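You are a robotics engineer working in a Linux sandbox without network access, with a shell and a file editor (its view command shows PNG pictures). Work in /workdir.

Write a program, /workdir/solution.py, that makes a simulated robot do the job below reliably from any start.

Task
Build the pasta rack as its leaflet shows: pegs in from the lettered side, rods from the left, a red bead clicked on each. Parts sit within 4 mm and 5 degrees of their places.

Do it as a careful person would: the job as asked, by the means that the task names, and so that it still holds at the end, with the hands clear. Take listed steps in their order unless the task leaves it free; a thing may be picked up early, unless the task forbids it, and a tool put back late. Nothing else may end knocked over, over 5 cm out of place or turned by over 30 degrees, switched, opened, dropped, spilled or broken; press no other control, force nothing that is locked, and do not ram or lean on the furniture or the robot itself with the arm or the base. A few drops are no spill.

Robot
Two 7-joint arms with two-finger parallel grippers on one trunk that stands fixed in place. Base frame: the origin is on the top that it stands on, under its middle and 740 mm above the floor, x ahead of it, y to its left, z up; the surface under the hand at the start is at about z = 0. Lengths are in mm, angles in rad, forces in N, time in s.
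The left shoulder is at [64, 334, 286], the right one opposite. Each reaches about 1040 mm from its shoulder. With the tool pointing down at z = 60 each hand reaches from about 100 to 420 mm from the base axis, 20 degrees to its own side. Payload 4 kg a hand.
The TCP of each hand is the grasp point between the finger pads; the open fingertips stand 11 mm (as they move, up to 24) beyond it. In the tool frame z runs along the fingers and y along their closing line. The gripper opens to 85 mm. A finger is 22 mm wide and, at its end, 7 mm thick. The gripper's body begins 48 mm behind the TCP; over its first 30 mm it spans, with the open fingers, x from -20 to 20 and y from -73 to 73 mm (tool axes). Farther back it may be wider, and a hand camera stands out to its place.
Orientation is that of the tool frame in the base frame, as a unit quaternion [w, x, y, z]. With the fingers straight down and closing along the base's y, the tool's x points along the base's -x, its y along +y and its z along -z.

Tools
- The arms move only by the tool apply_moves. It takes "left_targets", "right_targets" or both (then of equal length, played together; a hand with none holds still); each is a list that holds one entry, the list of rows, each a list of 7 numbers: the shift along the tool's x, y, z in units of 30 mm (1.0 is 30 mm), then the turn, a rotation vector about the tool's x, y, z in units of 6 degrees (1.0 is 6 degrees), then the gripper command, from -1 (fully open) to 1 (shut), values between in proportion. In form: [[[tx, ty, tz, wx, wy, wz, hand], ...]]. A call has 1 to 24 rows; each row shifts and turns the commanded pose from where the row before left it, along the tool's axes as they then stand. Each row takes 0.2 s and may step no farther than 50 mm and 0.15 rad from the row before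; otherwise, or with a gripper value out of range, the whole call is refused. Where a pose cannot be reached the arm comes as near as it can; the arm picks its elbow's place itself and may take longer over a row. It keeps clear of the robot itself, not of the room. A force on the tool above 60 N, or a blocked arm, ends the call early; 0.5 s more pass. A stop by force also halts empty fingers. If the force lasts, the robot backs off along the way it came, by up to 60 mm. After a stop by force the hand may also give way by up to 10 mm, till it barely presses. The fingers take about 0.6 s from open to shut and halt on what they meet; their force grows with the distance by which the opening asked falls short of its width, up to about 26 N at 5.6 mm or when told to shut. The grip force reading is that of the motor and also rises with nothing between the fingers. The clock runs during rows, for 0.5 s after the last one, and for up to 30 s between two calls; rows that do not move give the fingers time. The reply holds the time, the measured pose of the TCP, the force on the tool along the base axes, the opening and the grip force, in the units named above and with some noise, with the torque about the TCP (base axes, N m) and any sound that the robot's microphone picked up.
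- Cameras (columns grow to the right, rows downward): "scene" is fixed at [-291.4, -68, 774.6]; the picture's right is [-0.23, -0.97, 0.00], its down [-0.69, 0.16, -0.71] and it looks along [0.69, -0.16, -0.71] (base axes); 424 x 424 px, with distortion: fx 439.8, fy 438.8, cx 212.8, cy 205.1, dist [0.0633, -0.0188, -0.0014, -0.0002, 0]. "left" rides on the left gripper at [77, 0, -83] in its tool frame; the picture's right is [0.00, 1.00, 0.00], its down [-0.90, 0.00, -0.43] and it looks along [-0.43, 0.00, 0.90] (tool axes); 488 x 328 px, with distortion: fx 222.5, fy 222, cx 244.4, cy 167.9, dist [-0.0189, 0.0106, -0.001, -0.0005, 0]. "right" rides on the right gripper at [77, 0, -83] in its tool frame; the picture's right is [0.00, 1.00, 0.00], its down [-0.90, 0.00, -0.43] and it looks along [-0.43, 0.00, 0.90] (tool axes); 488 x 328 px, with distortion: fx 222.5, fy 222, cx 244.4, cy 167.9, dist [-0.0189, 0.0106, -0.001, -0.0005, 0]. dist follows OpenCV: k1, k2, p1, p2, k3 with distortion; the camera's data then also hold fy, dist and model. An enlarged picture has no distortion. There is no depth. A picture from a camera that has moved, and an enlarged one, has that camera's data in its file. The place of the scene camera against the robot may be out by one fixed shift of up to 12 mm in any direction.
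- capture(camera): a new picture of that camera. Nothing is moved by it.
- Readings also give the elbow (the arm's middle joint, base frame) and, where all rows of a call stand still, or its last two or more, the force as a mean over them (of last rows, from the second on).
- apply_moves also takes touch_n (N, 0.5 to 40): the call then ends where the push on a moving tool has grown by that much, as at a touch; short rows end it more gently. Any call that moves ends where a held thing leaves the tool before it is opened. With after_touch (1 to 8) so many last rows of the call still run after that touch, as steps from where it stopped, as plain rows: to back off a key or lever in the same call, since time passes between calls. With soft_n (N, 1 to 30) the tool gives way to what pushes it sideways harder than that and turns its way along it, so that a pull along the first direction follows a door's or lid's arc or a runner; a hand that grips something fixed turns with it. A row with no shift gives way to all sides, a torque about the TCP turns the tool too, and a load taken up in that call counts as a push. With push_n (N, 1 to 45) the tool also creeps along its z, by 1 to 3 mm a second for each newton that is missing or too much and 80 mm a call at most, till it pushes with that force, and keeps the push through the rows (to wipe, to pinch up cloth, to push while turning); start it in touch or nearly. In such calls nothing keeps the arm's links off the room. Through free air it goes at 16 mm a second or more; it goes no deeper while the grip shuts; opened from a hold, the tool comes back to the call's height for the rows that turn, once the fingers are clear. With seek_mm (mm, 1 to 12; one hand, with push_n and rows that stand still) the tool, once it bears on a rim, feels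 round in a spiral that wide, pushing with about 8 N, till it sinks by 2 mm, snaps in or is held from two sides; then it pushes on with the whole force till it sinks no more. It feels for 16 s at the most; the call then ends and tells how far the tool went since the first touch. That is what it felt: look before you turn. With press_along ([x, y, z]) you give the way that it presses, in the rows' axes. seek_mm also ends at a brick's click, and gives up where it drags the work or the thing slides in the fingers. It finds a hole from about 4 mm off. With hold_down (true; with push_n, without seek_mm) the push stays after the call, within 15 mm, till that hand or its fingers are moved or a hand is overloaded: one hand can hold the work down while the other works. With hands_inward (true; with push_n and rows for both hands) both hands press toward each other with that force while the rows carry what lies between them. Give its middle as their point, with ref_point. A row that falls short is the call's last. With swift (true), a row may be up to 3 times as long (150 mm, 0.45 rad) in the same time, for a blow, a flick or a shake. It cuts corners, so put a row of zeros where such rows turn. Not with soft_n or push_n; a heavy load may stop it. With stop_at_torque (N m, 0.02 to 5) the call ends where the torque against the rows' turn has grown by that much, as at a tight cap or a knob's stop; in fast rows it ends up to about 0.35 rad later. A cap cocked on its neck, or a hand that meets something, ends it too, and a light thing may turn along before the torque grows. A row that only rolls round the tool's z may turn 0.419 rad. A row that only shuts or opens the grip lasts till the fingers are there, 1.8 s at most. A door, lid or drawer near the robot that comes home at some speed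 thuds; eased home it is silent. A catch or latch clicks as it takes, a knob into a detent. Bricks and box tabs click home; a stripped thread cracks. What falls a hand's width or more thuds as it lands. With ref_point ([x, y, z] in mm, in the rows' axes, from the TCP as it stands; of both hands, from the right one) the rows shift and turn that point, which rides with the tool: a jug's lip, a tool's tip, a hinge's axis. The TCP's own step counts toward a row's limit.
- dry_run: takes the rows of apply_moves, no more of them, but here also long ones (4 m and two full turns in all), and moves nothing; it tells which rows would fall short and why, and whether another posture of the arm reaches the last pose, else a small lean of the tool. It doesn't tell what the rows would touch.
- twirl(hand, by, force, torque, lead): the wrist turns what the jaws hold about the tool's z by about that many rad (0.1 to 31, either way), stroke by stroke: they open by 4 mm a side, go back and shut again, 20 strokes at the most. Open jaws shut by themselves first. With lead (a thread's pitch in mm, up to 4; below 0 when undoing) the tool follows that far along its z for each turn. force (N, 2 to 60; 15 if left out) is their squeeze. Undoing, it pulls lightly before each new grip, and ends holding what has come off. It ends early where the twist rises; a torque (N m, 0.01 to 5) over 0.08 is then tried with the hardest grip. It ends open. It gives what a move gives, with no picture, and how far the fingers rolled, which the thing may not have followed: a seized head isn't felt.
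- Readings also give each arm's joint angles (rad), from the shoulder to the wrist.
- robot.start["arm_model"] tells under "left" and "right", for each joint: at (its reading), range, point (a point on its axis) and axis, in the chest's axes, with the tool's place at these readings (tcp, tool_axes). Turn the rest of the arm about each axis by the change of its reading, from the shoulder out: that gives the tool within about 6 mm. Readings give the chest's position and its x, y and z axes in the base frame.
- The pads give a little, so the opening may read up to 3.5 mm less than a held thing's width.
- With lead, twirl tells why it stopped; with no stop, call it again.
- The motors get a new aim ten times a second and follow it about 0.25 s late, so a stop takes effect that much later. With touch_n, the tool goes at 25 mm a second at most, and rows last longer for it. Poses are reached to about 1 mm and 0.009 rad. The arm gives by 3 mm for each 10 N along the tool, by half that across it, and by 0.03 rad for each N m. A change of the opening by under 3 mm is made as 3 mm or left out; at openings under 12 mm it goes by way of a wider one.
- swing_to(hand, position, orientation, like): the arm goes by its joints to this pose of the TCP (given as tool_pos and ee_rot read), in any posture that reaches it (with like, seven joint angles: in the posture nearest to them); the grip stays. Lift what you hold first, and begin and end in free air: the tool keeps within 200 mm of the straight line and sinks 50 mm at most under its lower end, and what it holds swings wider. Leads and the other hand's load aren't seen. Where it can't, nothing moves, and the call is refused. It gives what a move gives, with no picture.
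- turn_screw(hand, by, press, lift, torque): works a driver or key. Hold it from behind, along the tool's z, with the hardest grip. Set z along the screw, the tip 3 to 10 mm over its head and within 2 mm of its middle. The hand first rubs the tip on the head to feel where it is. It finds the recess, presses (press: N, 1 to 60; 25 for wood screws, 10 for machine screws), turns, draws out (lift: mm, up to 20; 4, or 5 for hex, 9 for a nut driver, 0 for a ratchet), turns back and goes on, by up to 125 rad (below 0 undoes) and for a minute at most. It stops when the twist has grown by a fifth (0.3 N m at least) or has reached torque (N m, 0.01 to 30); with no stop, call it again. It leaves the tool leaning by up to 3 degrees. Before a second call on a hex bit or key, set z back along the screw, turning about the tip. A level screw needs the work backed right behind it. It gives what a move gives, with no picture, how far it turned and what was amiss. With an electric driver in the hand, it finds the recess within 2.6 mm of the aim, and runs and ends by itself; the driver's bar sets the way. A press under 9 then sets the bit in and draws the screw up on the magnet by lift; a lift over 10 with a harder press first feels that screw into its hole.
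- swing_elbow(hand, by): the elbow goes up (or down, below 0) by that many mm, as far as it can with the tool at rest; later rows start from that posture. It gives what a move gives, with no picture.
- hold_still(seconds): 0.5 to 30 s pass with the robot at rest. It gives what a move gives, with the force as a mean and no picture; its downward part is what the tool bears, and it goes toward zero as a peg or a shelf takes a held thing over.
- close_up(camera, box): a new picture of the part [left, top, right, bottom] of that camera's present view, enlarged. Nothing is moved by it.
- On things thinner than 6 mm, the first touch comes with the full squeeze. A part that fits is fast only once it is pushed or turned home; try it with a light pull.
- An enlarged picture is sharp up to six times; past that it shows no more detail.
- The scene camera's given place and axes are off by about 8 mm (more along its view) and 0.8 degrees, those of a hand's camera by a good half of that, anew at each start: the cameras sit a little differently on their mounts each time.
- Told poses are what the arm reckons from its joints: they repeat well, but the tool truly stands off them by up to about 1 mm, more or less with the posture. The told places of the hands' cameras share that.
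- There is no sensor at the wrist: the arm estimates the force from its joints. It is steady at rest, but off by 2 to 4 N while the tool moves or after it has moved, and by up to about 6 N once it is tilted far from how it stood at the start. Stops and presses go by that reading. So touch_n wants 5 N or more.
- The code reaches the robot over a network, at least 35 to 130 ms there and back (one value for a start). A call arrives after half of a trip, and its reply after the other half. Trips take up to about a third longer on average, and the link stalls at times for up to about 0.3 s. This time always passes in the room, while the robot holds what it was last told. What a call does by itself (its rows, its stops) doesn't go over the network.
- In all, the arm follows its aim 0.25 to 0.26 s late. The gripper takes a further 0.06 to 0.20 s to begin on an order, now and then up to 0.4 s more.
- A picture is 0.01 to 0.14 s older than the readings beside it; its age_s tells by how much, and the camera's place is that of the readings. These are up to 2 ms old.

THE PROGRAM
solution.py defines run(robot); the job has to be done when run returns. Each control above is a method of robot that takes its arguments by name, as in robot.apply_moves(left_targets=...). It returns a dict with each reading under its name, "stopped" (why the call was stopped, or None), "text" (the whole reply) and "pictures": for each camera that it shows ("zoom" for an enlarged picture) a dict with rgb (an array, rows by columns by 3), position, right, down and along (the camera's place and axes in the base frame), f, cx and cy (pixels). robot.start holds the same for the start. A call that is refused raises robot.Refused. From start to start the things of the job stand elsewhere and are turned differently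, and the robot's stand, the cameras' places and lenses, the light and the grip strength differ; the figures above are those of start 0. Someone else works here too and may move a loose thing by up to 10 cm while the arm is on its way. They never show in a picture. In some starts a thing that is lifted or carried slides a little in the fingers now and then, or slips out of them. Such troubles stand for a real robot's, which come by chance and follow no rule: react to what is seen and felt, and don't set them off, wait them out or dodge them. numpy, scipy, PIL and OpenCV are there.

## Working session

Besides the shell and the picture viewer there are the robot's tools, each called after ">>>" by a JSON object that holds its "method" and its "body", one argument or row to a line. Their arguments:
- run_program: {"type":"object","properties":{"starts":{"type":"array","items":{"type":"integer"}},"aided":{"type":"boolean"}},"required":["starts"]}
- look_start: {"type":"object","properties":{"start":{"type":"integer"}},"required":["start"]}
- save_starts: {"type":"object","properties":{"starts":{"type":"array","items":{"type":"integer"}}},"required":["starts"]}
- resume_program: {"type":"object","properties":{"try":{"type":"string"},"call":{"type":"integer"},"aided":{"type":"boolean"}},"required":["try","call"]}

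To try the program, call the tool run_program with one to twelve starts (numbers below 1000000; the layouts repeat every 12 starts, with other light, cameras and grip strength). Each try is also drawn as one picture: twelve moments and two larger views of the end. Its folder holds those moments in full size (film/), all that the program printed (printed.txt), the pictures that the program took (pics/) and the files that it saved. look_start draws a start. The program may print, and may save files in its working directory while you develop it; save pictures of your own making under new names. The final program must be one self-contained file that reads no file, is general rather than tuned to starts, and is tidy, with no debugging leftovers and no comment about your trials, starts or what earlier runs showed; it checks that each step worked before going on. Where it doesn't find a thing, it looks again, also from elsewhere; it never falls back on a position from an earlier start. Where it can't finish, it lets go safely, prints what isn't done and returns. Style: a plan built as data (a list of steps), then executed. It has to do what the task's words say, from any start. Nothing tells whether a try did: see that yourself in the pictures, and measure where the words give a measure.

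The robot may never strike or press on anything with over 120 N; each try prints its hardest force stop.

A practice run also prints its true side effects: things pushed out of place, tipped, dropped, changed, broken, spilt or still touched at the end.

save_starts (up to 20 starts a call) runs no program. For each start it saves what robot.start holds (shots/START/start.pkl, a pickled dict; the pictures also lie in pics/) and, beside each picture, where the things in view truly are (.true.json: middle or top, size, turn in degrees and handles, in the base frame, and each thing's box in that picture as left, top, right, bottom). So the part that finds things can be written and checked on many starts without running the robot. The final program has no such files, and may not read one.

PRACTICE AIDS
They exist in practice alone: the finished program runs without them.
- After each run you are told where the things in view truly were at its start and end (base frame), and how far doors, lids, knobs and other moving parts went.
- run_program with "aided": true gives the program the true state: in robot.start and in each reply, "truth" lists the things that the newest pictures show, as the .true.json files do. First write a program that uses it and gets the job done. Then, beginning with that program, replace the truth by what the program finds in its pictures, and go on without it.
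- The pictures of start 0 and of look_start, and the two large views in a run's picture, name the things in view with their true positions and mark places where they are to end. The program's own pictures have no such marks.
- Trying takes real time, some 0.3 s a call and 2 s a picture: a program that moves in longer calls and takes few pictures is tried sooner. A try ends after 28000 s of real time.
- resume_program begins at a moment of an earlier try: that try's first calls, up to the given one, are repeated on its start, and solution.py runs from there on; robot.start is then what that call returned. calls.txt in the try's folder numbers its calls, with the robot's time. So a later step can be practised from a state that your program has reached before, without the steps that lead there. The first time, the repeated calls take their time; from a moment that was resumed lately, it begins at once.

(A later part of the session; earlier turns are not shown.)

```bash
cd /workdir && cat src/f_plan.py
```

```text
# ------------------------------------------------------------------ the plan

Step = namedtuple("Step", "name kind action seat way depth mates", defaults=(None,) * 4)
ROD_FIRST, ROD_LEAD = 122.0, 62.0


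def leaflet_steps():
    """The steps in the leaflet's order.

    Each gives a part's seat in the foot's frame, its way in (in its own frame), how far that goes,
    and the parts that it goes onto. A rod is threaded halfway, and fed home with a new grip.
    """
    sides, bars = (("left", -SOCKET_X), ("right", SOCKET_X)), ("left cross bar", "right cross bar")
    bar_z = SOCKET_FLOOR + POST_LENGTH - BAR_SINK
    rod_z, face = bar_z + BAR_HOLE_Z, SOCKET_X + BAR_SIDE
    steps = [Step(side + " post", "post", "sink", shift(x, 0, SOCKET_FLOOR), -Z, SOCKET_TOP - SOCKET_FLOOR, ("foot",)) for side, x in sides]
    steps += [Step(side + " peg", "peg", "thread", facing((x, -SOCKET_SIDE, PEG_Z), Y, Z), Z, PEG_SHANK, ("foot",)) for side, x in sides]
    steps += [Step(side + " cross bar", "bar", "sink", shift(x, 0, bar_z), -Z, BAR_SINK, (side + " post",)) for side, x in sides]
    for n, y in enumerate(BAR_HOLES, 1):
        home = facing((-face, y, rod_z), X, Z)
        steps += [Step("rod %d" % n, "rod", "thread", home @ shift(z=ROD_FIRST - ROD_SHAFT), Z, ROD_FIRST, bars[:1]),
                  Step("rod %d" % n, "rod", "feed", home, Z, ROD_SHAFT - 2 * SOCKET_X, bars[1:])]
    steps += [Step("bead %d" % n, "bead", "click", facing((ROD_SHAFT - face - BEAD_SINK, y, rod_z), X, Z), -Z, BEAD_SINK, ("rod %d" % n,))
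              for n, y in enumerate(BAR_HOLES, 1)]
    return steps


FITTINGS = leaflet_steps()
PLAN = [Step("look at the table", None, "survey"), Step("foot", "foot", "stand"), *FITTINGS, Step("last look", None, "check")]


# ------------------------------------------------------------------ grasps

Grasp = namedtuple("Grasp", "G width tilt cost")
Grip = namedtuple("Grip", "closing width depth points")

GRIPS = {"foot": [Grip(X, 42, 16, [(x, 0, 39) for x in (-SOCKET_X, SOCKET_X)])],
         "post": [Grip(closing, width, 12, [(0, 0, z) for z in (100, 75, 130, 165, 45, 195)]) for closing, width in ((Y, 30), (X, 18))],
         "bar": [Grip(X, 28, 14, [(0, y, 30) for y in (-30, 30, -45, 45, 0)]), Grip(Z, 43, 12, [(0, y, 21.5) for y in (-45, 45)])],
         "peg": [Grip(Y, 16, 6, [(0, 0, -14)])],
         "rod": [Grip(Y, 10, 9, [(0, 0, z) for z in (124, 165, 22, 240)])],
         "bead": [Grip(Y, 22, 9, [(0, 0, 12)])]}
SYMMETRY = {"foot": 1, "post": 2, "bar": 2, "peg": 18, "rod": 18, "bead": 18}
RESTING = {"foot": pose(), "post": facing((0, 0, 9), X, Z), "bar": pose(), "bead": pose(),
           "peg": facing((0, 0, 8), X, Z), "rod": facing((0, 0, 10), X, Z)}
TILTS = (0, 15, -15, 27, -27, 38, -38, 47, -47, 55, -55)
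BEST_TILT = {"post": 45, "peg": 30, "bar": 0, "rod": 55, "bead": 0}
GAPE, HEAD_ROOM = 12.0, 1.5
STANDOFF = {"post": 12.0, "peg": 8.0, "bar": 12.0, "rod": 9.0, "bead": 30.0}
LANDMARKS = {"post": [(0, 0, -10), (0, 0, 10)], "bar": [(0, -105, BAR_HEIGHT), (0, 105, BAR_HEIGHT)], "bead": [(0, 0, -28)],
             "peg": [(0, 0, PEG_SHANK + 8), (0, 0, PEG_SHANK - 10)], "rod": [(0, -20, ROD_SHAFT + 8), (0, 0, ROD_SHAFT), (0, 20, ROD_SHAFT + 8)]}


def alike(kind, T):
    """The poses in which a part is just as it is in T."""
    return [T @ turn(Z, 360 * k / SYMMETRY[kind]) for k in range(SYMMETRY[kind])]


def leaning(point, down, toward, tilt, camera, depth, width):
    """The tool's pose with its fingers leaning from down to toward and pinching the point.

    Their lowest corner lies depth beyond the point; camera tells on which side that is.
    """
    sine, cosine, sign = np.sin(np.radians(abs(tilt))), np.cos(np.radians(tilt)), np.sign(tilt) or 1
    z, x = cosine * down + sign * sine * toward, cosine * toward - sign * sine * down
    behind = depth * sine / cosine
    ahead = min(depth * cosine / max(sine, 1e-6), 22 / cosine - behind)
    corner = np.array(point, float) + depth * down - sign * (ahead - behind) / 2 * toward
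    return facing(corner + sign * 11 * x - tip_reach(width) * z, z, camera * x)


def grasps(kind, T):
    """The ways to take a part that rests at T, with the tool's pose in the part's frame."""
    up = np.round(T[2, :3])
    middle = Thing(kind, pose()).middle
    found = []
    for closing, width, depth, points in GRIPS[kind]:
        if closing @ up != 0:
            continue
        balls, boxes = hand_balls(width + GAPE), placed_boxes(SHAPES[kind], pose())
        for point, tilt, camera in itertools.product(points, TILTS, (1, -1)):
            G = leaning(point, -up, np.cross(up, closing), tilt, camera, min(depth, carry(T, point)[2] - 2), width)
            if point[2] < 0:
                G = moved(G, -max(carry(G, balls[:, :3])[balls[:, 3] < 4, 2].max() + 3.8 + HEAD_ROOM, 0) * Z)
            if min(box_gaps(box, carry(G, balls[:, :3]), balls[:, 3]).min() for box in boxes) > 1:
                found.append(Grasp(G, width, abs(tilt), np.linalg.norm((point - middle) * (1 - up ** 2)) / 100))
    return found


def tool_path(step, seat, G):
    """The tool's poses from before the entry to the seat, and back off the seated part."""
    before = seat @ pose(-step.way * (step.depth + STANDOFF[step.kind] + 20))
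    return [before @ G, seat @ G, seat @ G @ shift(z=-45)]


class Planner:
    """Chooses hands, grasps and places for the rig."""

    def __init__(self, rig):
        self.rig = rig

    def in_sight(self, hand, kind, grasp):
        """Whether the hand's camera sees what it must while it fits a part held like that."""
        shows = self.rig.would_see(hand, carry(inv(grasp.G), LANDMARKS[kind]), grasp.width)
        return shows.any() if kind == "bar" else shows.all()

    def fittings(self, step, target, rest, things):
        """Likely ways to fit a part that rests like that: (cost, hand, grasp, seat), best first."""
        found, seats = [], alike(step.kind, target)
        for hand in HANDS:
            if step.kind == "bead" and not self.pressing(other(hand), target @ shift(z=BEAD_SINK - ROD_SHAFT - ROD_HEAD), things):
                continue
            spaces = {}
            for grasp in grasps(step.kind, rest):
                if not self.in_sight(hand, step.kind, grasp):
                    continue
                paths = np.array([tool_path(step, seat, grasp.G) for seat in seats])
                stretch = self.rig.arms[hand].stretch(paths).max(1)
                good = np.nonzero((stretch < 1) & (paths[:, 0, 2, 2] < 0.3))[0]
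                if len(good):
                    if grasp.width not in spaces:
                        spaces[grasp.width] = self.rig.space(hand, grasp.width + GAPE / 2, things=things)
                    room = spaces[grasp.width].tool_clearance(paths[good].reshape(-1, 4, 4)).reshape(-1, 3).min(1)
                    cost = stretch[good] + np.maximum(8 - room, 0) / 8 + abs(grasp.tilt - BEST_TILT[step.kind]) / 25
                    cost += grasp.cost / 2 + (1 + paths[good, 0, 2, 2]) / 2
                    found += [(c, hand, grasp, seats[k]) for c, k, r in zip(cost, good, room) if r > 0.5]
        return sorted(found, key=lambda entry: entry[0])

    def fit_way(self, step, hand, grasp, seat, things, rack, partner=NO_BALLS):
        load = (Thing(step.kind, seat), inv(grasp.G))
        path = tool_path(step, seat, grasp.G)
        way = self.rig.way(hand, path[:2], self.rig.space(hand, grasp.width, load, things, rack, partner))
        bare = self.rig.space(hand, grasp.width + GAPE / 2, things=things, partner=partner)
        return way and self.rig.way(hand, path[1:], bare, way.trail[-1:]) and way

    def pick_way(self, hand, thing, T, grasp, things):
        """The way down to a thing that lies at T and up again with it."""
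        at = T @ grasp.G
        space = self.rig.space(hand, grasp.width + GAPE, things=[t for t in things if t is not thing], partner=self.rig.fixed(hand))
        if self.rig.arms[hand].stretch(at) < 1 and space.tool_clearance([at])[0] > 0:
            for back in (-at[:3, 2] * 55 + 25 * Z, 70 * Z):
                way = self.rig.way(hand, [moved(at, back), at, moved(at, 70 * Z)], space)
                if way:
                    return way
        return None

    def lies(self, thing):
        return [T for T in alike(thing.kind, thing.T) if T[2, :3] @ thing.T[2, :3] > 0.999]

    def direct(self, step, target, thing, things, rack, tries=4):
        """The best way to take the thing from where it lies straight to its seat: (cost, pick, its pose, grasp), or None."""
        things, found, picks = [t for t in things if t is not thing], [], {}
        options = [(cost + self.rig.arms[hand].stretch(T @ grasp.G), hand, grasp, seat, k, T)
                   for cost, hand, grasp, seat in self.fittings(step, target, thing.T, things)
                   for k, T in enumerate(self.lies(thing))]
        failed = set()
        for cost, hand, grasp, seat, k, T in sorted(options, key=lambda option: option[0]):
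            if (hand, id(grasp), id(seat)) in failed:
                continue
            if (hand, id(grasp), k) not in picks:
                picks[hand, id(grasp), k] = self.pick_way(hand, thing, T, grasp, things)
            pick = picks[hand, id(grasp), k]
            way = pick and self.fit_way(step, hand, grasp, seat, things, rack, self.rig.fixed(hand))
            if way:
                spun = inv(target) @ seat
                found.append((cost + (pick.cost + way.cost) / 2, pick, T @ inv(spun), grasp._replace(G=spun @ grasp.G)))
            elif pick:
                failed.add((hand, id(grasp), id(seat)))
            if len(found) == tries:
                break
        return min(found, key=lambda entry: entry[0], default=None)

    def feeding(self, rod, target, things):
        """The way to grip a half threaded rod near its tip and feed it home, with the grasp; or None."""
        rig, ways = self.rig, []
        things = [t for t in things if t is not rod]
        for hand, tilt, roll in itertools.product(HANDS, (42, 35, 27), (0, 12, -12)):
            grasp = Grasp(turn(Z, roll) @ leaning((0, 0, ROD_SHAFT - ROD_LEAD), -X, Z, tilt, 1, 9, 10), 10, tilt, 0)
            at, home = rod.T @ grasp.G, target @ grasp.G
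            space = rig.space(hand, grasp.width + GAPE, things=things, partner=rig.fixed(hand))
            way = rig.way(hand, [moved(at, 55 * Z), at, home, moved(home, 55 * Z)], space)
            ways += [(way.cost + abs(roll) / 12 + (42 - tilt) / 15, way, grasp)] if way else []
        return min(ways, key=lambda entry: entry[0])[1:] if ways else None

    def pressing(self, hand, end, things, avoid=NO_BALLS):
        """The way for shut fingertips to press on a round end, along the z of its pose; or None."""
        rig = self.rig
        space = rig.space(hand, 0, things=things, partner=np.vstack([rig.fixed(hand), avoid]))
        leans = [(lean, roll) for lean in (0, 25, -25, 40, -40, 55, -55) for roll in range(0, 360, 20)]
        poses = np.array([end @ turn(Z, roll) @ shift(z=-3.8) @ turn(Y, lean) @ shift(7.5 * np.sign(lean), 0, 3.5 - tip_reach(0))
                          for lean, roll in leans])
        stretch = np.maximum(*(rig.arms[hand].stretch(pose(-way * end[:3, 2]) @ poses) for way in (0, 40)))
        costs, ways = stretch + np.abs(leans)[:, 0] / 80 + (1 + poses[:, 2, 2]) / 2, []
        for k in np.argsort(costs):
            back = moved(poses[k], -35 * end[:3, 2])
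            if stretch[k] < 1 and rig.would_see(hand, carry(inv(back) @ end, [(0, 0, 0), (0, 0, 15)]), 0).all():
                way = rig.way(hand, [back, moved(poses[k], -3 * end[:3, 2])], space)
                ways += [way._replace(poses=[back, poses[k]], cost=way.cost + 2 * costs[k])] if way else []
            if len(ways) == 4:
                break
        return min(ways, key=lambda way: way.cost, default=None)

    def picks(self, thing, things, count=6):
        """For each hand, some of the plainest ways to pick a thing up: (cost, way, pose, grasp)."""
        found = []
        for hand in HANDS:
            options = [(self.rig.arms[hand].stretch(T @ grasp.G) + grasp.tilt / 40 + grasp.cost, T, grasp)
                       for grasp in grasps(thing.kind, thing.T) for T in self.lies(thing)[::3]]
            ways = ((cost, self.pick_way(hand, thing, T, grasp, things), T, grasp)
                    for cost, T, grasp in sorted(options, key=lambda option: option[0]))
            found += itertools.islice(((cost + way.cost / 2, way, T, grasp) for cost, way, T, grasp in ways if way), count)
        return sorted(found, key=lambda entry: entry[0])

    def gaps(self, thing, poses, things):
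        """How far the thing, at each pose, would be from the things, the robot's stands and the table's edges."""
        balls = filling_balls((thing, pose()))
        centres, radii = balls[:, :3] @ poses[:, :3, :3].transpose(0, 2, 1) + poses[:, None, :3, 3], balls[:, 3]
        gaps = [box_gaps(box, centres, radii) for t in things if t is not thing for box in placed_boxes(t.shape, t.T)]
        gaps += [np.linalg.norm(centres[..., :2] - ball[:2], axis=-1) - ball[3] - radii - 15
                 for ball in (TRUNK[0], TRUNK[2], *(arm.column[0] for arm in self.rig.arms.values()))]
        gaps += [offset - centres @ normal - radii - 25 for normal, offset in self.rig.walls + self.rig.edges]
        return np.min(gaps, axis=0).min(1)

    def put_way(self, hand, thing, T, grasp, things):
        at, others = T @ grasp.G, [t for t in things if t is not thing]
        partner = self.rig.fixed(hand)
        way = self.rig.way(hand, [moved(at, 70 * Z), at], self.rig.space(hand, grasp.width + GAPE, things=others, partner=partner))
        laden = self.rig.space(hand, grasp.width, (thing, inv(grasp.G)), others, partner=partner)
        return way if way and laden.clearance(way.trail[:1])[0] > 0 else None

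    def spots(self, thing, T, keep_clear):
        """Free places on the table for a thing that rests as it does at T, and a cost for each."""
        rest = moved(T, -Thing(thing.kind, T).middle * (1, 1, 0))
        rest[2, 3] -= carry(rest, corners(thing.shape))[:, 2].min()
        poses = np.array([on_table(x, y, yaw) @ rest for x in range(60, 760, 45) for y in range(-720, 721, 45)
                          for yaw in range(0, 360, 30)])
        gaps = self.gaps(thing, poses, self.rig.things + keep_clear)
        return poses[gaps > 25], np.maximum(70 - gaps[gaps > 25], 0) / 45

    def detour(self, thing, keep_clear, finals=None, suits=lambda T: True, picks=None):
        """A way to set the thing down where it suits: (pick, its pose, grasp, new pose), or None.

        finals lists the (hand, grasp) by which it should be easy to take from there.
        """
        options = []
        for cost, pick, T, grasp in picks or self.picks(thing, self.rig.things):
            poses, costs = self.spots(thing, T, keep_clear)
            stretch = self.rig.arms[pick.hand].stretch(poses @ grasp.G)
            onward = np.min([self.rig.arms[hand].stretch(poses @ final.G) for hand, final in finals], 0) if finals else 0 * stretch
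            costs = cost + costs + 2 * stretch + 2 * onward + np.linalg.norm(poses[:, :3, 3] - T[:3, 3], axis=1) / 500
            costs += 0.3 * (1 - (poses[:, :3, :3] * T[:3, :3]).sum((1, 2)) / 3) + self.rig.random.random(len(poses)) * 0.3
            good = np.nonzero((stretch < 1) & (onward < 1))[0]
            options += [(costs[k], pick, T, grasp, poses[k]) for k in good[np.argsort(costs[good])[:25]]]
        for cost, pick, T, grasp, spot in sorted(options, key=lambda option: option[0])[:80]:
            if self.put_way(pick.hand, thing, spot, grasp, self.rig.things) and suits(spot):
                return pick, T, grasp, spot
        return None

    def staging(self, step, target, thing, things, rack, keep_clear):
        """A detour after which the thing can go straight to its seat, among the things that will be there then."""
        others = [t for t in things if t is not thing]
        finals = list({id(grasp): (hand, grasp) for _, hand, grasp, _ in self.fittings(step, target, thing.T, others)}.values())
        return finals and self.detour(thing, keep_clear, finals, lambda T: self.direct(step, target, Thing(thing.kind, T), others, rack, 1))


# ------------------------------------------------------------------ choosing where to build

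def site(foot, margin=0):
    """The room on the table that the foot and the work on its pegs need."""
    shape = Shape().bulk((0, 0, 30), (300 + 2 * margin, 130 + 2 * margin, 60))
    for x in (-SOCKET_X, SOCKET_X):
        shape.bulk((x, -95, 30), (50 + 2 * margin, 70 + 2 * margin, 60))
    return Thing("site", foot, shape)


def rack_before(step, foot):
    """The rack as it should stand on a foot at that pose when a step begins."""
    earlier = itertools.takewhile(lambda s: s is not step, FITTINGS)
    return {"foot": Thing("foot", foot), **{s.name: Thing(s.kind, foot @ s.seat) for s in earlier}}


class Rehearsal:
    """Plays the job through in thought, to find a place for the foot at which all steps can be done."""

    def __init__(self, planner, foot):
        self.planner, self.rig, self.foot = planner, planner.rig, foot
        self.fixed = [thing for thing in self.rig.things if thing.kind in ("leaflet", "rest")]
        self.parts = [thing for thing in self.rig.things if thing is not foot and thing not in self.fixed]

    def stage(self, step, T, parts):
        """The things on the table and the rack's parts when a step begins, with those of the loose parts that are still left."""
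        rack = rack_before(step, T)
        later = {s.kind for s in FITTINGS if s.name not in rack}
        return self.fixed + list(rack.values()) + [part for part in parts if part.kind in later], list(rack.values())

    def uncovered(self, T):
        return [part for part in self.parts if overlap(part, site(T)) < -10]

    def feasible(self, step, T):
        """Whether the step can be done at all with the foot at T."""
        target, (things, rack) = T @ step.seat, self.stage(step, T, [])
        if step.action == "feed":
            return bool(self.planner.feeding(rack[-1], target, things))
        return any(self.planner.fit_way(step, hand, grasp, seat, things, rack)
                   for _, hand, grasp, seat in self.planner.fittings(step, target, RESTING[step.kind], things)[:60])

    def effort(self, T):
        """A cost for doing the job with the foot at T, which counts the parts that must be moved or regripped."""
        total, spare = 0, self.uncovered(T)
        for kind in STANDOFF:
            steps = [step for step in FITTINGS if step.kind == kind and step.action != "feed"]
            for step, part in itertools.zip_longest(steps, [part for part in spare if part.kind == kind]):
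                found = part and self.planner.direct(step, T @ step.seat, part, *self.stage(step, T, spare), 1)
                total += min(found[0], 7) if found else 10
        return total

    def ways_to_move(self, T, picks):
        things, rack = self.stage(FITTINGS[0], T, self.uncovered(T))
        return [(cost + put.cost / 2, pick, lie, grasp) for cost, pick, lie, grasp in picks
                for put in [self.planner.put_way(pick.hand, rack[0], T, grasp, things)] if put]

    def clearing(self, T):
        """The next part that is in the way of a rack at T, or would be shut in by it, with a detour for it; or None."""
        spare = self.uncovered(T)
        for part in self.parts:
            step = [step for step in FITTINGS if step.kind == part.kind and step.action != "feed"][-1]
            things, rack = self.stage(step, T, spare)
            if part not in spare or not self.planner.picks(part, rack, 1):
                detour = self.planner.staging(step, T @ step.seat, part, things, rack, [site(T, 50)]) or self.planner.detour(part, [site(T, 80)])
                if detour:
                    return part, detour
        return None

    def places(self):
        """Free places for the foot, first those across the robot's front that cover few parts and turn their left to the rods."""
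        poses = np.array([on_table(x, y, yaw) for x in range(180, 520, 30) for y in range(-330, 331, 30) for yaw in range(0, 360, 10)
                          if abs(np.cos(np.radians(yaw))) < 0.8])
        stays = self.fixed + [part for part in self.parts if part.kind == "rod"]
        poses = poses[self.planner.gaps(site(pose()), poses, stays) > 20]
        rods = np.mean([part.middle for part in self.parts if part.kind == "rod"], 0)
        costs = 6 * poses[:, 0, 0] ** 2 + ((poses[:, :2, 3] - (340, 0)) ** 2 / (120 ** 2, 220 ** 2)).sum(1)
        costs += np.linalg.norm(poses[:, :3, 3] - 300 * poses[:, :3, 0] - rods, axis=1) / 300
        for part in self.parts:
            points = (np.linalg.inv(poses)[:, None] @ np.insert(carry(part.T, corners(part.shape)), 3, 1, 1)[..., None])[..., :2, 0]
            costs += 0.5 * ((points.min(1) < (160, 75)) & (points.max(1) > (-160, -110))).all(1)
        while np.isfinite(costs.min()):
            T = poses[costs.argmin()]
            costs[costs.argmin()] = np.inf
            costs += 1.5 * np.exp(-((poses[:, :2, 3] - T[:2, 3]) ** 2).sum(1) / 50 ** 2 - ((poses[:, :2, 0] - T[:2, 0]) ** 2).sum(1) / 0.25 ** 2)
            yield T

    def best_place(self):
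        """Where the foot should stand; the steps must stay feasible if it creeps a little from there."""
        picks, found, hardest = self.planner.picks(self.foot, self.fixed, 12), [], list(FITTINGS[::-1])
        for count, T in enumerate(itertools.chain([self.foot.T], itertools.islice(self.places(), 400))):
            if len(found) >= 5 or found and count > 80:
                break
            if count and not self.ways_to_move(T, picks):
                continue
            for creep in ((0, 0, 0), (8, 8, 1.5), (-8, -8, -1.5)):
                failed = next((k for k, step in enumerate(hardest) if not self.feasible(step, T @ on_table(*creep))), None)
                if failed is not None:
                    hardest.insert(0, hardest.pop(failed))
                    break
            if failed is None or any(creep):
                found.append((self.effort(T) + 6 * (count > 0) + 20 * (failed is not None), T))
            note("site", (count, untwist(T)[[0, 1, 5]].round(), hardest[0].name if failed is not None else "", creep, found[-1][0] if found and found[-1][1] is T else None, len(self.parts) - len(self.uncovered(T))))
        return min(found, key=lambda entry: entry[0])[1] if found else None
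```

```bash
cd /workdir && cat src/g_chart.py src/i_survey.py
```

```text
# ------------------------------------------------------------------ charting the table

CELL, CORNER, CHART = 3.0, np.array([-420.0, -1080.0]), (528, 720)
PLOTS = CORNER + CELL * (4 * np.stack(np.indices(np.array(CHART) // 4), -1) + 1.5)


def off_colour(rgb):
    """For each pixel, how surely it shows wood or red, and how surely anything but the blue table."""
    rgb = cv2.GaussianBlur(rgb.astype(np.float32), (0, 0), 0.7)
    red, green, blue = np.log(rgb + 8).transpose(2, 0, 1)
    table = blue - red > min(0.1, np.percentile(blue - red, 90))
    nearby = [cv2.blur(part * table, (61, 61)) for part in (blue - red, np.float32(1))]
    tint = (nearby[0] + 0.02 * np.median((blue - red)[table])) / (nearby[1] + 0.02)
    glare = np.clip((rgb[..., 0] - 235) / 12, 0, 1) * np.clip((red - blue) / 0.05 + 0.5, 0, 1)
    warm = np.maximum(np.clip((tint - 0.2 - (blue - red)) / 0.4, 0, 1), glare)
    pale = np.clip((np.median((green - red)[table]) - 0.08 - (green - red)) / 0.15, 0, 1)
    return np.dstack([warm, np.maximum(warm, pale)]).astype(np.float32)


def screening(things):
    """Those of the things that are tall enough to hide parts of the table."""
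    return [thing for thing in things if thing.middle[2] > 60]


def regard(view, z, screens):
    """Where each plot, at height z, lies in a view, and how well it shows there past the robot and the screens."""
    points = np.dstack([PLOTS, np.full(PLOTS.shape[:2], z)])
    seen, eye = carry(inv(view.camera), points), view.camera[:3, 3]
    uv = view.pixels(seen)
    shows = view.inside(uv)
    hidden = view.hides(seen[shows], 3)
    for thing in screens:
        for frame, half, _ in placed_boxes(thing.shape, thing.T, 3):
            hidden |= behind_box(carry(frame, eye), carry(frame, points[shows]), 0, half)
    shows[shows] = ~hidden
    distance = np.linalg.norm(seen, axis=-1)
    return uv, cv2.erode(shows.astype(np.uint8), np.ones((3, 3))) * ((eye[2] - z) / distance) ** 2 * (500 / distance) ** 2


def layer(views, z, screens=()):
    """Maps of the plane at height z: the two shares of off colour, and how well each cell was seen."""
    total, weight = np.zeros((*CHART, 2), np.float32), np.zeros(CHART, np.float32)
    for view in views:
        uv, worth = (cv2.resize(a.astype(np.float32), CHART[::-1], interpolation=how)
                     for a, how in zip(regard(view, z, screens), (cv2.INTER_LINEAR, cv2.INTER_NEAREST)))
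        total += cv2.remap(off_colour(view.rgb), uv, None, cv2.INTER_LINEAR) * worth[..., None]
        weight += worth
    return total / (weight[..., None] + 1e-6), weight


def table_sides(views):
    """The four sides of as much of the table as was seen, as (outward normal, offset); the robot's side comes first."""
    shares, weight = layer(views, 0)
    table = cv2.morphologyEx(((shares[..., 1] < 0.4) & (weight > 0)).astype(np.uint8), cv2.MORPH_OPEN, np.ones((9, 9)))
    _, labels, stats, _ = cv2.connectedComponentsWithStats(table)
    table = (table > 0) & (stats[:, cv2.CC_STAT_AREA] > 2000)[labels]
    beyond = cv2.dilate(((shares[..., 1] > 0.6) & (weight > 0)).astype(np.uint8), np.ones((7, 7))) > 0
    cells, rim = (CORNER + CELL * np.argwhere(mask) for mask in (table, table & beyond))

    def sides(angle):
        normals = turn(Z, angle)[:2, :2].T
        normals = np.vstack([normals, -normals])
        return normals, np.percentile(cells[::17] @ normals.T, 99.8, axis=0)

    def agreement(angle):
        normals, offsets = sides(angle)
        return np.exp(-((rim @ normals.T - offsets) / 15) ** 2).sum()

    normals, offsets = sides(max(np.arange(0, 90, 0.5), key=agreement))
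    across = np.argmin(offsets[:2] + offsets[2:])
    near = across if normals[across, 0] < 0 else across + 2
    return [(np.r_[normals[k % 4], 0], offsets[k % 4] + 3) for k in range(near, near + 4)]


# ------------------------------------------------------------------ finding things in the charts

Lie = namedtuple("Lie", "T z period handicap")
LYING = facing((0, 0, 0), X, Z)
LIES = {"leaflet": [Lie(pose(), 10, 360, -0.4)], "foot": [Lie(pose(), 16, 180, 0)], "rest": [Lie(pose(), 7, 180, -0.1)],
        "rod": [Lie(shift(z=18.5) @ LYING, 18.5, 360, 0), Lie(shift(z=10) @ turn(Y, 1.06) @ LYING, 8, 360, 0.04)],
        "bar": [Lie(pose(), 40, 180, 0), Lie(shift(z=BAR_SIDE) @ LYING, 26, 180, 0.1)],
        "post": [Lie(shift(z=9) @ LYING, 16, 180, 0), Lie(shift(z=15) @ turn(X, 90) @ LYING, 28, 180, 0.1)],
        "bead": [Lie(pose(), 16, 1, 0), Lie(shift(z=11) @ LYING, 11, 360, 0.08)],
        "peg": [Lie(shift(z=8) @ LYING, 8, 360, -0.1)]}


def section(thing, z, points):
    """Which of the points on the table lie under the thing's section at height z."""
    points = carry(inv(thing.T), np.concatenate([points, np.full((*points.shape[:-1], 1), z)], -1))
    if thing.shape.rounds:
        return np.any([(np.linalg.norm(points[..., :2], axis=-1) < radius) & (points[..., 2] > low) & (points[..., 2] < high)
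                       for radius, low, high in thing.shape.rounds], 0)
    return np.any([(np.abs(points - centre) < half).all(-1) for centre, half in thing.shape.boxes], 0)


def blot(chart, thing, margin, value):
    """Fills a chart's cells that lie under a thing's lower parts."""
    signs = np.array(list(itertools.product((-1, 1), repeat=3)))
    for centre, half in thing.shape.boxes:
        points = carry(thing.T, centre + (half + margin) * signs)
        if points[:, 2].min() < 60:
            cv2.fillConvexPoly(chart, cv2.convexHull(np.round((points[:, :2] - CORNER) / CELL).astype(np.int32)[:, ::-1].copy()), value)


def hints(kind, lie, shares, count):
    """The likeliest poses of a thing that lies like that: its section is filled, and some views show bare table round it."""
    rest = moved(lie.T, -Thing(kind, lie.T).middle * (1, 1, 0))
    radius = np.linalg.norm(carry(rest, corners(SHAPES[kind]))[:, :2], axis=1).max()
    reach = int(radius / CELL) + 6
    inside = section(Thing(kind, rest), lie.z, CELL / 3 * (np.stack(np.indices((6 * reach + 3,) * 2), -1) - 3 * reach - 1))
    away = cv2.distanceTransform((~inside).astype(np.uint8), cv2.DIST_L2, 3) * CELL / 3
    ring = (away > 3) & (away < 12)
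    patterns = [cv2.blur((mask / mask.sum()).astype(np.float32), (3, 3)) * 9 for mask in (inside, ring)]
    charts = 2 * shares, -np.clip(1.6 * shares - 0.6, 0, 1)
    best, yaws = np.full(CHART, -9, np.float32), np.zeros(CHART)
    for yaw in np.arange(0, lie.period, min(300 / radius, 15)):
        warp = cv2.getRotationMatrix2D((3 * reach + 1,) * 2, yaw, 1)
        score = sum(cv2.filter2D(chart, -1, cv2.warpAffine(pattern, warp, pattern.shape)[1::3, 1::3].copy())
                    for chart, pattern in zip(charts, patterns)) - 1
        yaws[score > best], best = yaw, np.maximum(score, best)
    found = []
    while len(found) < count and best.max() > 0.2 + lie.handicap:
        cell = np.unravel_index(best.argmax(), CHART)
        found.append((best[cell], on_table(*(CORNER + CELL * np.array(cell)), yaws[cell]) @ rest))
        best[cell] = -9
        blot(best, Thing(kind, found[-1][1]), 10, -9)
    return found


def best_views(views, thing, count):
    """The views that show most of a thing's outline, and show it largest."""
    def worth(view):
        seen = carry(view.of(thing.T), thing.shape.outline(inv(view.of(thing.T))[:3, 3])[0][::4])
        shows = view.inside(view.pixels(seen), 4) & ~view.hides(seen)
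        return (shows.sum() / max(len(shows), 1)) ** 2 * view.f[0] / np.linalg.norm(view.camera[:3, 3] - thing.middle)
    return sorted(views, key=worth)[::-1][:count]


def sights_of(thing, loose, views, things):
    """The sights of a thing at a loose pose, with the other things in the way."""
    return [Sight(view, thing.shape, lambda view=view: view.of(loose.T),
                  [(t.shape, lambda T=view.of(t.T): T, -0.3) for t in things if t is not thing]) for view in views]


def overlap(a, b):
    """How deep two things reach into each other."""
    balls = filling_balls((a, a.T))
    return -min(box_gaps(box, balls[:, :3], balls[:, 3]).min() for box in placed_boxes(b.shape, b.T))


def candidates(kind, count, views, known, sides):
    """Things of a kind that the views may show beside the known ones, each with a mark for how well it fits them."""
    found, cells = [], CORNER + CELL * np.stack(np.indices(CHART), -1)
    table = np.all([cells @ normal[:2] < offset - 12 for normal, offset in sides], 0)
    for lie in LIES[kind]:
        shares, weight = layer(views, lie.z, screening(known))
        shares = np.where((weight > 0) & table, shares[..., int(kind == "leaflet")], 0.35).astype(np.float32)
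        for thing in known:
            if {kind, thing.kind} != {"rod", "rest"}:
                blot(shares, thing, 3, 0.1)
            if thing.kind == "leaflet":
                blot(shares, Thing("leaflet", thing.T @ shift(y=100)), 3, 0.1)
        for score, T in hints(kind, lie, shares, count + 3):
            thing = Thing(kind, T)
            chosen, pivot = best_views(views, thing, 4), pose(thing.middle)
            for yaw in (0, 180)[:1 + (lie.period == 360)]:
                loose = Loose(pivot @ turn(Z, yaw) @ inv(pivot) @ T, (8, 8, 0, 0, 0, 20 if kind == "bead" else 4), pivot)
                result = fit(sights_of(thing, loose, chosen, known), [loose], (9, 6, 4, 2.5, 1.5))
                if result.count >= 20:
                    found.append((score + (result.support + result.weakest) / 2 - lie.handicap, Thing(kind, loose.T), score, result))
    return found


Tell = namedtuple("Tell", "flip grain level patches")
TELLS = {"foot": Tell(turn(Z, 180), 4, 0.22, [((0, -40, PLATE), 55 * X, 16 * Y)]),
         "post": Tell(shift(z=POST_LENGTH) @ turn(X, 180), 7, 0.36, [((0, side * 15, POST_HOLE), side * 9 * Z, 6.5 * X) for side in (-1, 1)]),
         "bar": Tell(shift(z=BAR_HEIGHT) @ turn(X, 180), 11, 0.42, [((side * BAR_SIDE, 0, BAR_HOLE_Z), side * 98 * Y, 5 * Z) for side in (-1, 1)]),
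         "bead": Tell(shift(z=BEAD_LENGTH) @ turn(X, 180), 9, 0.38, [((0, 0, 0), 6 * Y, 6 * X)])}


def darkness(view, thing, T, things):
    """How dark a thing's holes or letters are in a view, for each patch that would show them if it lay at T."""
    found, tell = [], TELLS[thing.kind]
    for centre, a, b in tell.patches:
        shares = np.stack(np.meshgrid(*(np.linspace(-1, 1, 2 * int(np.linalg.norm(v)) + 1) for v in (a, b))), -1).reshape(-1, 2)
        points, eye = carry(T, centre + shares @ (a, b)), view.camera[:3, 3]
        seen, slant = carry(inv(view.camera), points), unit(eye - points.mean(0)) @ T[:3, :3] @ unit(np.cross(a, b))
        if slant > 0.35 and slant * tell.grain * view.f[0] > 3 * abs(seen[:, 2].mean()):
            shows = view.inside(view.pixels(seen)) & ~view.hides(seen)
            for frame, half, _ in (box for t in things if t is not thing for box in placed_boxes(t.shape, t.T, 1)):
                shows &= ~behind_box(carry(frame, eye), carry(frame, points), 0, half)
            if shows.mean() > 0.85:
                low, high = np.percentile(sample(view.rgb, view.pixels(seen[shows]))[:, 0], (5, 75))
                found.append(1 - low / (high + 1))
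    return found


# ------------------------------------------------------------------ surveying the table

STOCK = ({"leaflet": 1}, {"foot": 1}, {"rod": 5}, {"rest": 1}, {"bar": 2, "post": 2}, {"bead": 5}, {"peg": 2})
SURE, LIKELY = 1.25, 0.85


def slab(height):
    """Stands for whatever may be on the table, as long as that isn't known."""
    return Thing("slab", pose(), Shape().bulk((1190, 0, height / 2), (2000, 4000, height)))


def unlike(views):
    """A rating of camera poses that is the worse the more they are turned like those of the views."""
    return lambda axes, along: sum(5 * np.exp((axes * view.camera[:3, :3]).sum((1, 2)) - 3) for view in views) + 0 * along[:, 0]


class Surveyor:
    """Looks round, finds the things on the table and learns how the cameras sit."""

    def __init__(self, rig):
        self.rig, self.sights, self.foot_places = rig, [], []

    @property
    def known(self):
        return [thing for thing in self.rig.things if thing.kind in SHAPES]

    def missing(self, kinds):
        counts = {kind: count - sum(thing.kind == kind for thing in self.rig.things) for kind, count in kinds.items()}
        return {kind: count for kind, count in counts.items() if count > 0}

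    def bound(self, views, doubt):
        """Takes all sides of the table but the robot's own for walls, which can't be where the arms are."""
        rig, sides = self.rig, table_sides(views)
        balls = np.vstack([rig.body(hand) for hand in HANDS] + [arm.column for arm in rig.arms.values()])
        rig.edges = sides
        rig.walls = [(normal, max(offset - doubt, (balls[:, :3] @ normal + balls[:, 3]).max() + 14)) for normal, offset in sides[1:]]

    def peer(self, points, distances, hands=HANDS, **options):
        """A view of the points from the free hand that is best placed for it, or None."""
        rig = self.rig
        for hand in sorted(hands, key=lambda hand: np.linalg.norm(points.mean(0) - rig.arms[hand].shoulder - 200 * X)):
            try:
                if hand not in rig.busy and rig.watch(hand, points, distances, **options):
                    return rig.look(hand, points if len(points) > 1 else None, 40)
            except Trouble as trouble:
                note("peer %s" % trouble, rig, hand)
        return None

    def look_round(self, views, wanted=True, rough=()):
        """Adds views from above till the wanted plots on the table have each shown in two of them."""
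        rig, tried, tall = self.rig, np.zeros(PLOTS.shape[:2], bool), screening(self.known)
        near = np.min([np.linalg.norm(PLOTS - arm.shoulder[:2], axis=-1) for arm in rig.arms.values()], 0)
        wanted = wanted & (near > 70) & (near < 900) & (np.linalg.norm(PLOTS + (20, 0), axis=-1) > 85)
        for thing in self.known:
            wanted &= ~section(thing, 10, PLOTS)
        cover = sum(np.minimum(regard(view, 10, tall)[1], 0.5) for view in views)
        for _ in range(16):
            table = np.all([PLOTS @ normal[:2] < offset - 20 for normal, offset in rig.edges], 0)
            lack = np.clip(0.85 - cover, 0, 1) * (wanted & table & ~tried)
            lack = cv2.GaussianBlur(lack * (1 + 0.2 * rig.random.random(lack.shape)), (0, 0), 7) * (lack > 0)
            if lack.max() < 0.1:
                break
            spot = PLOTS[np.unravel_index(lack.argmax(), lack.shape)]
            tried |= np.linalg.norm(PLOTS - spot, axis=-1) < 110
            view = self.peer(np.array([(*spot, 10)]), (470, 560), slopes=(89, 75, 62), dislike=lambda axes, along: 6 + 6 * along[:, 2])
            if view:
                views.append(view)
                cover = cover + np.minimum(regard(view, 10, tall)[1], 0.5)
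                if rough:
                    self.bound(views + rough, 30)

    def pick_out(self, kinds, views):
        """The things of these kinds, so many of each, that fit the views best and lie clear of each other; with their marks."""
        found = [entry for kind, count in kinds.items() for entry in candidates(kind, count, views, self.known, self.rig.edges)]
        chosen = {}
        for mark, thing, score, result in sorted(found, key=lambda entry: -entry[0]):
            wanted = sum(t.kind == thing.kind for t in chosen) < kinds[thing.kind]
            if wanted and mark > LIKELY and all(overlap(thing, t) < 6 for t in [*chosen, *self.known]):
                note("cand", thing, mark, score, (result, mark > SURE))
                chosen[thing] = mark
        return chosen

    def look_over(self, thing, views, dislike=lambda axes, along: 0, **options):
        """Adds a close view of a thing, from another side than in the close views so far."""
        earlier = unlike([view for view in views if view.subject is not None and np.linalg.norm(view.subject - thing.middle) < 30
                          and view.hand in options.get("hands", HANDS)])
        view = self.peer(carry(thing.T, corners(thing.shape)), (280, 350, 440), **options,
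                         dislike=lambda axes, along: earlier(axes, along) + dislike(axes, along))
        if view:
            view.subject = thing.middle
            views.append(view)
        return view

    def orient(self, thing, views):
        """Settles which way round a thing lies, by its holes or letters; tells whether the views leave no doubt."""
        poses = thing.T, thing.T @ TELLS[thing.kind].flip
        normals = np.array([T[:3, :3] @ unit(np.cross(a, b)) for T in poses for _, a, b in TELLS[thing.kind].patches])
        for looks_left in (3, 2, 1, 0):
            marks = [[mark for view in views for mark in darkness(view, thing, T, self.known)] for T in poses]
            note("orient " + thing.kind, [np.round(m, 2) for m in marks])
            lead = np.subtract(*(np.median(found) - TELLS[thing.kind].level if found else 0 for found in marks))
            if abs(lead) > 0.12 or not looks_left:
                break
            view = self.look_over(thing, views, lambda axes, along: 6 + 6 * (along @ normals.T).min(1), slopes=(35, 50, 70, 89))
            if view:
                loose = Loose(thing.T, ON_TABLE, pose(thing.middle))
                if fit(sights_of(thing, loose, [view], self.known), [loose]).good:
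                    poses = loose.T, loose.T @ TELLS[thing.kind].flip
        thing.T = poses[int(lead < 0)]
        return abs(lead) > 0.12

    def take_stock(self, views, groups=STOCK):
        """Adds what is missing to the known things, as far as the views and some closer ones show it; tells whether that was all."""
        for kinds in groups:
            for looks_left in (2, 1, 0):
                found = self.pick_out(self.missing(kinds), views)
                sure = [thing for thing, mark in found.items() if mark > (SURE if looks_left else SURE - 0.15)]
                self.rig.things += sure
                for thing in sure:
                    if thing.kind in TELLS:
                        self.orient(thing, views)
                if not looks_left or not [thing for thing in found if thing not in sure and self.look_over(thing, views, slopes=(60, 75, 89))]:
                    break
        return not any(self.missing(kinds) for kinds in groups)

    def views_of(self, thing):
        """Views of a thing, one after another: from where the hands are, and then from elsewhere."""
        rig, points, views = self.rig, carry(thing.T, corners(thing.shape)), []
        for hand in sorted(HANDS, key=lambda hand: np.linalg.norm(rig.eye(hand) - thing.middle)):
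            shows = rig.would_see(hand, carry(inv(rig.tool(hand)), points), rig.opening(hand), rig.load[hand])
            if shows.mean() > 0.45 and np.linalg.norm(rig.eye(hand) - thing.middle) < 480:
                yield rig.look(hand, points, 25)
        while len(views) < 3 and self.look_over(thing, views, slopes=(35, 50, 65, 80)):
            yield views[-1]

    def recount(self, place, loose):
        """Looks afresh, round a place and then ever wider, for what is missing and what of the loose things has moved."""
        views = []
        for radius in (170, 450, 3000):
            self.look_round(views, np.linalg.norm(PLOTS - place[:2], axis=-1) < radius)
            for thing in [thing for thing in loose if thing in self.rig.things]:
                at = Loose(thing.T, ON_TABLE, pose(thing.middle))
                sights = [sight for sight in sights_of(thing, at, best_views(views, thing, 3), self.known) if len(sight.outline()[0]) > 40]
                result = sights and fit(sights, [at])
                if sights and not result.good:
                    note("gone " + thing.kind, (thing.middle, result))
                    self.rig.things.remove(thing)
            if self.take_stock(views):
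                break

    def calibrate(self, foot, views):
        """Fits the cameras' mounts and the foot's place to the views together, and takes more till the mounts are known."""
        rig, loose = self.rig, Loose(foot.T, (15, 15, 0.3, 0.1, 0.1, 4))
        self.foot_places.append(loose)
        looses = [*self.foot_places, *rig.mounts.values()]

        def adjust(more, reaches):
            self.sights += [sight for sight in sights_of(foot, loose, more, self.known) if len(sight.outline()[0]) > 100]
            if self.sights:
                fit(self.sights, looses, reaches)
                result = fit(self.sights, looses + [sight.view.slack for sight in self.sights], (1.5, 1))
                foot.T = loose.T
                note("calibrated", foot, self.sights, rig.mounts, result)

        adjust(views, (14, 10, 7, 5, 3, 2))
        for hand in sorted(HANDS, key=lambda hand: np.linalg.norm(rig.arms[hand].shoulder - foot.middle)):
            for _ in range(4):
                if (rig.mounts[hand].doubt < (0.5, 0.5, 0.5, 0.1, 0.1, 0.1)).all() or not self.look_over(foot, views, hands=(hand,)):
                    break
                adjust(views[-1:], np.geomspace(max(3 * rig.mounts[hand].doubt.max(), 3), 2, 4))

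    def survey(self):
        """The first look at the table, with all that is on it still unknown."""
        rig = self.rig
        first = [rig.view(picture, camera) for camera, picture in rig.robot.start["pictures"].items()]
        views, scene = [view for view in first if view.hand], [view for view in first if not view.hand]
        self.bound(first, 30)
        rig.play({hand: rig.rows(hand, [moved(rig.aim[hand], max(350 - rig.aim[hand][2, 3], 0) * Z)], 30, 4) for hand in HANDS})
        rig.things = [slab(275)]
        self.look_round(views, rough=scene)
        self.bound(views + scene, 5)
        for kinds in STOCK[:2]:
            rig.things += self.pick_out(kinds, views)
        if self.missing({**STOCK[0], **STOCK[1]}):
            raise Trouble("the foot or the leaflet is not to be seen")
        _, leaflet, foot = rig.things
        rig.things = [slab(70), leaflet, foot]
        self.calibrate(foot, views)
        self.orient(foot, views)
        rig.things.remove(leaflet)
        rig.things += self.pick_out(STOCK[0], views) or [leaflet]
        if not self.take_stock(views):
            self.look_round(views)
            self.take_stock(views)
        rig.things = self.known
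```

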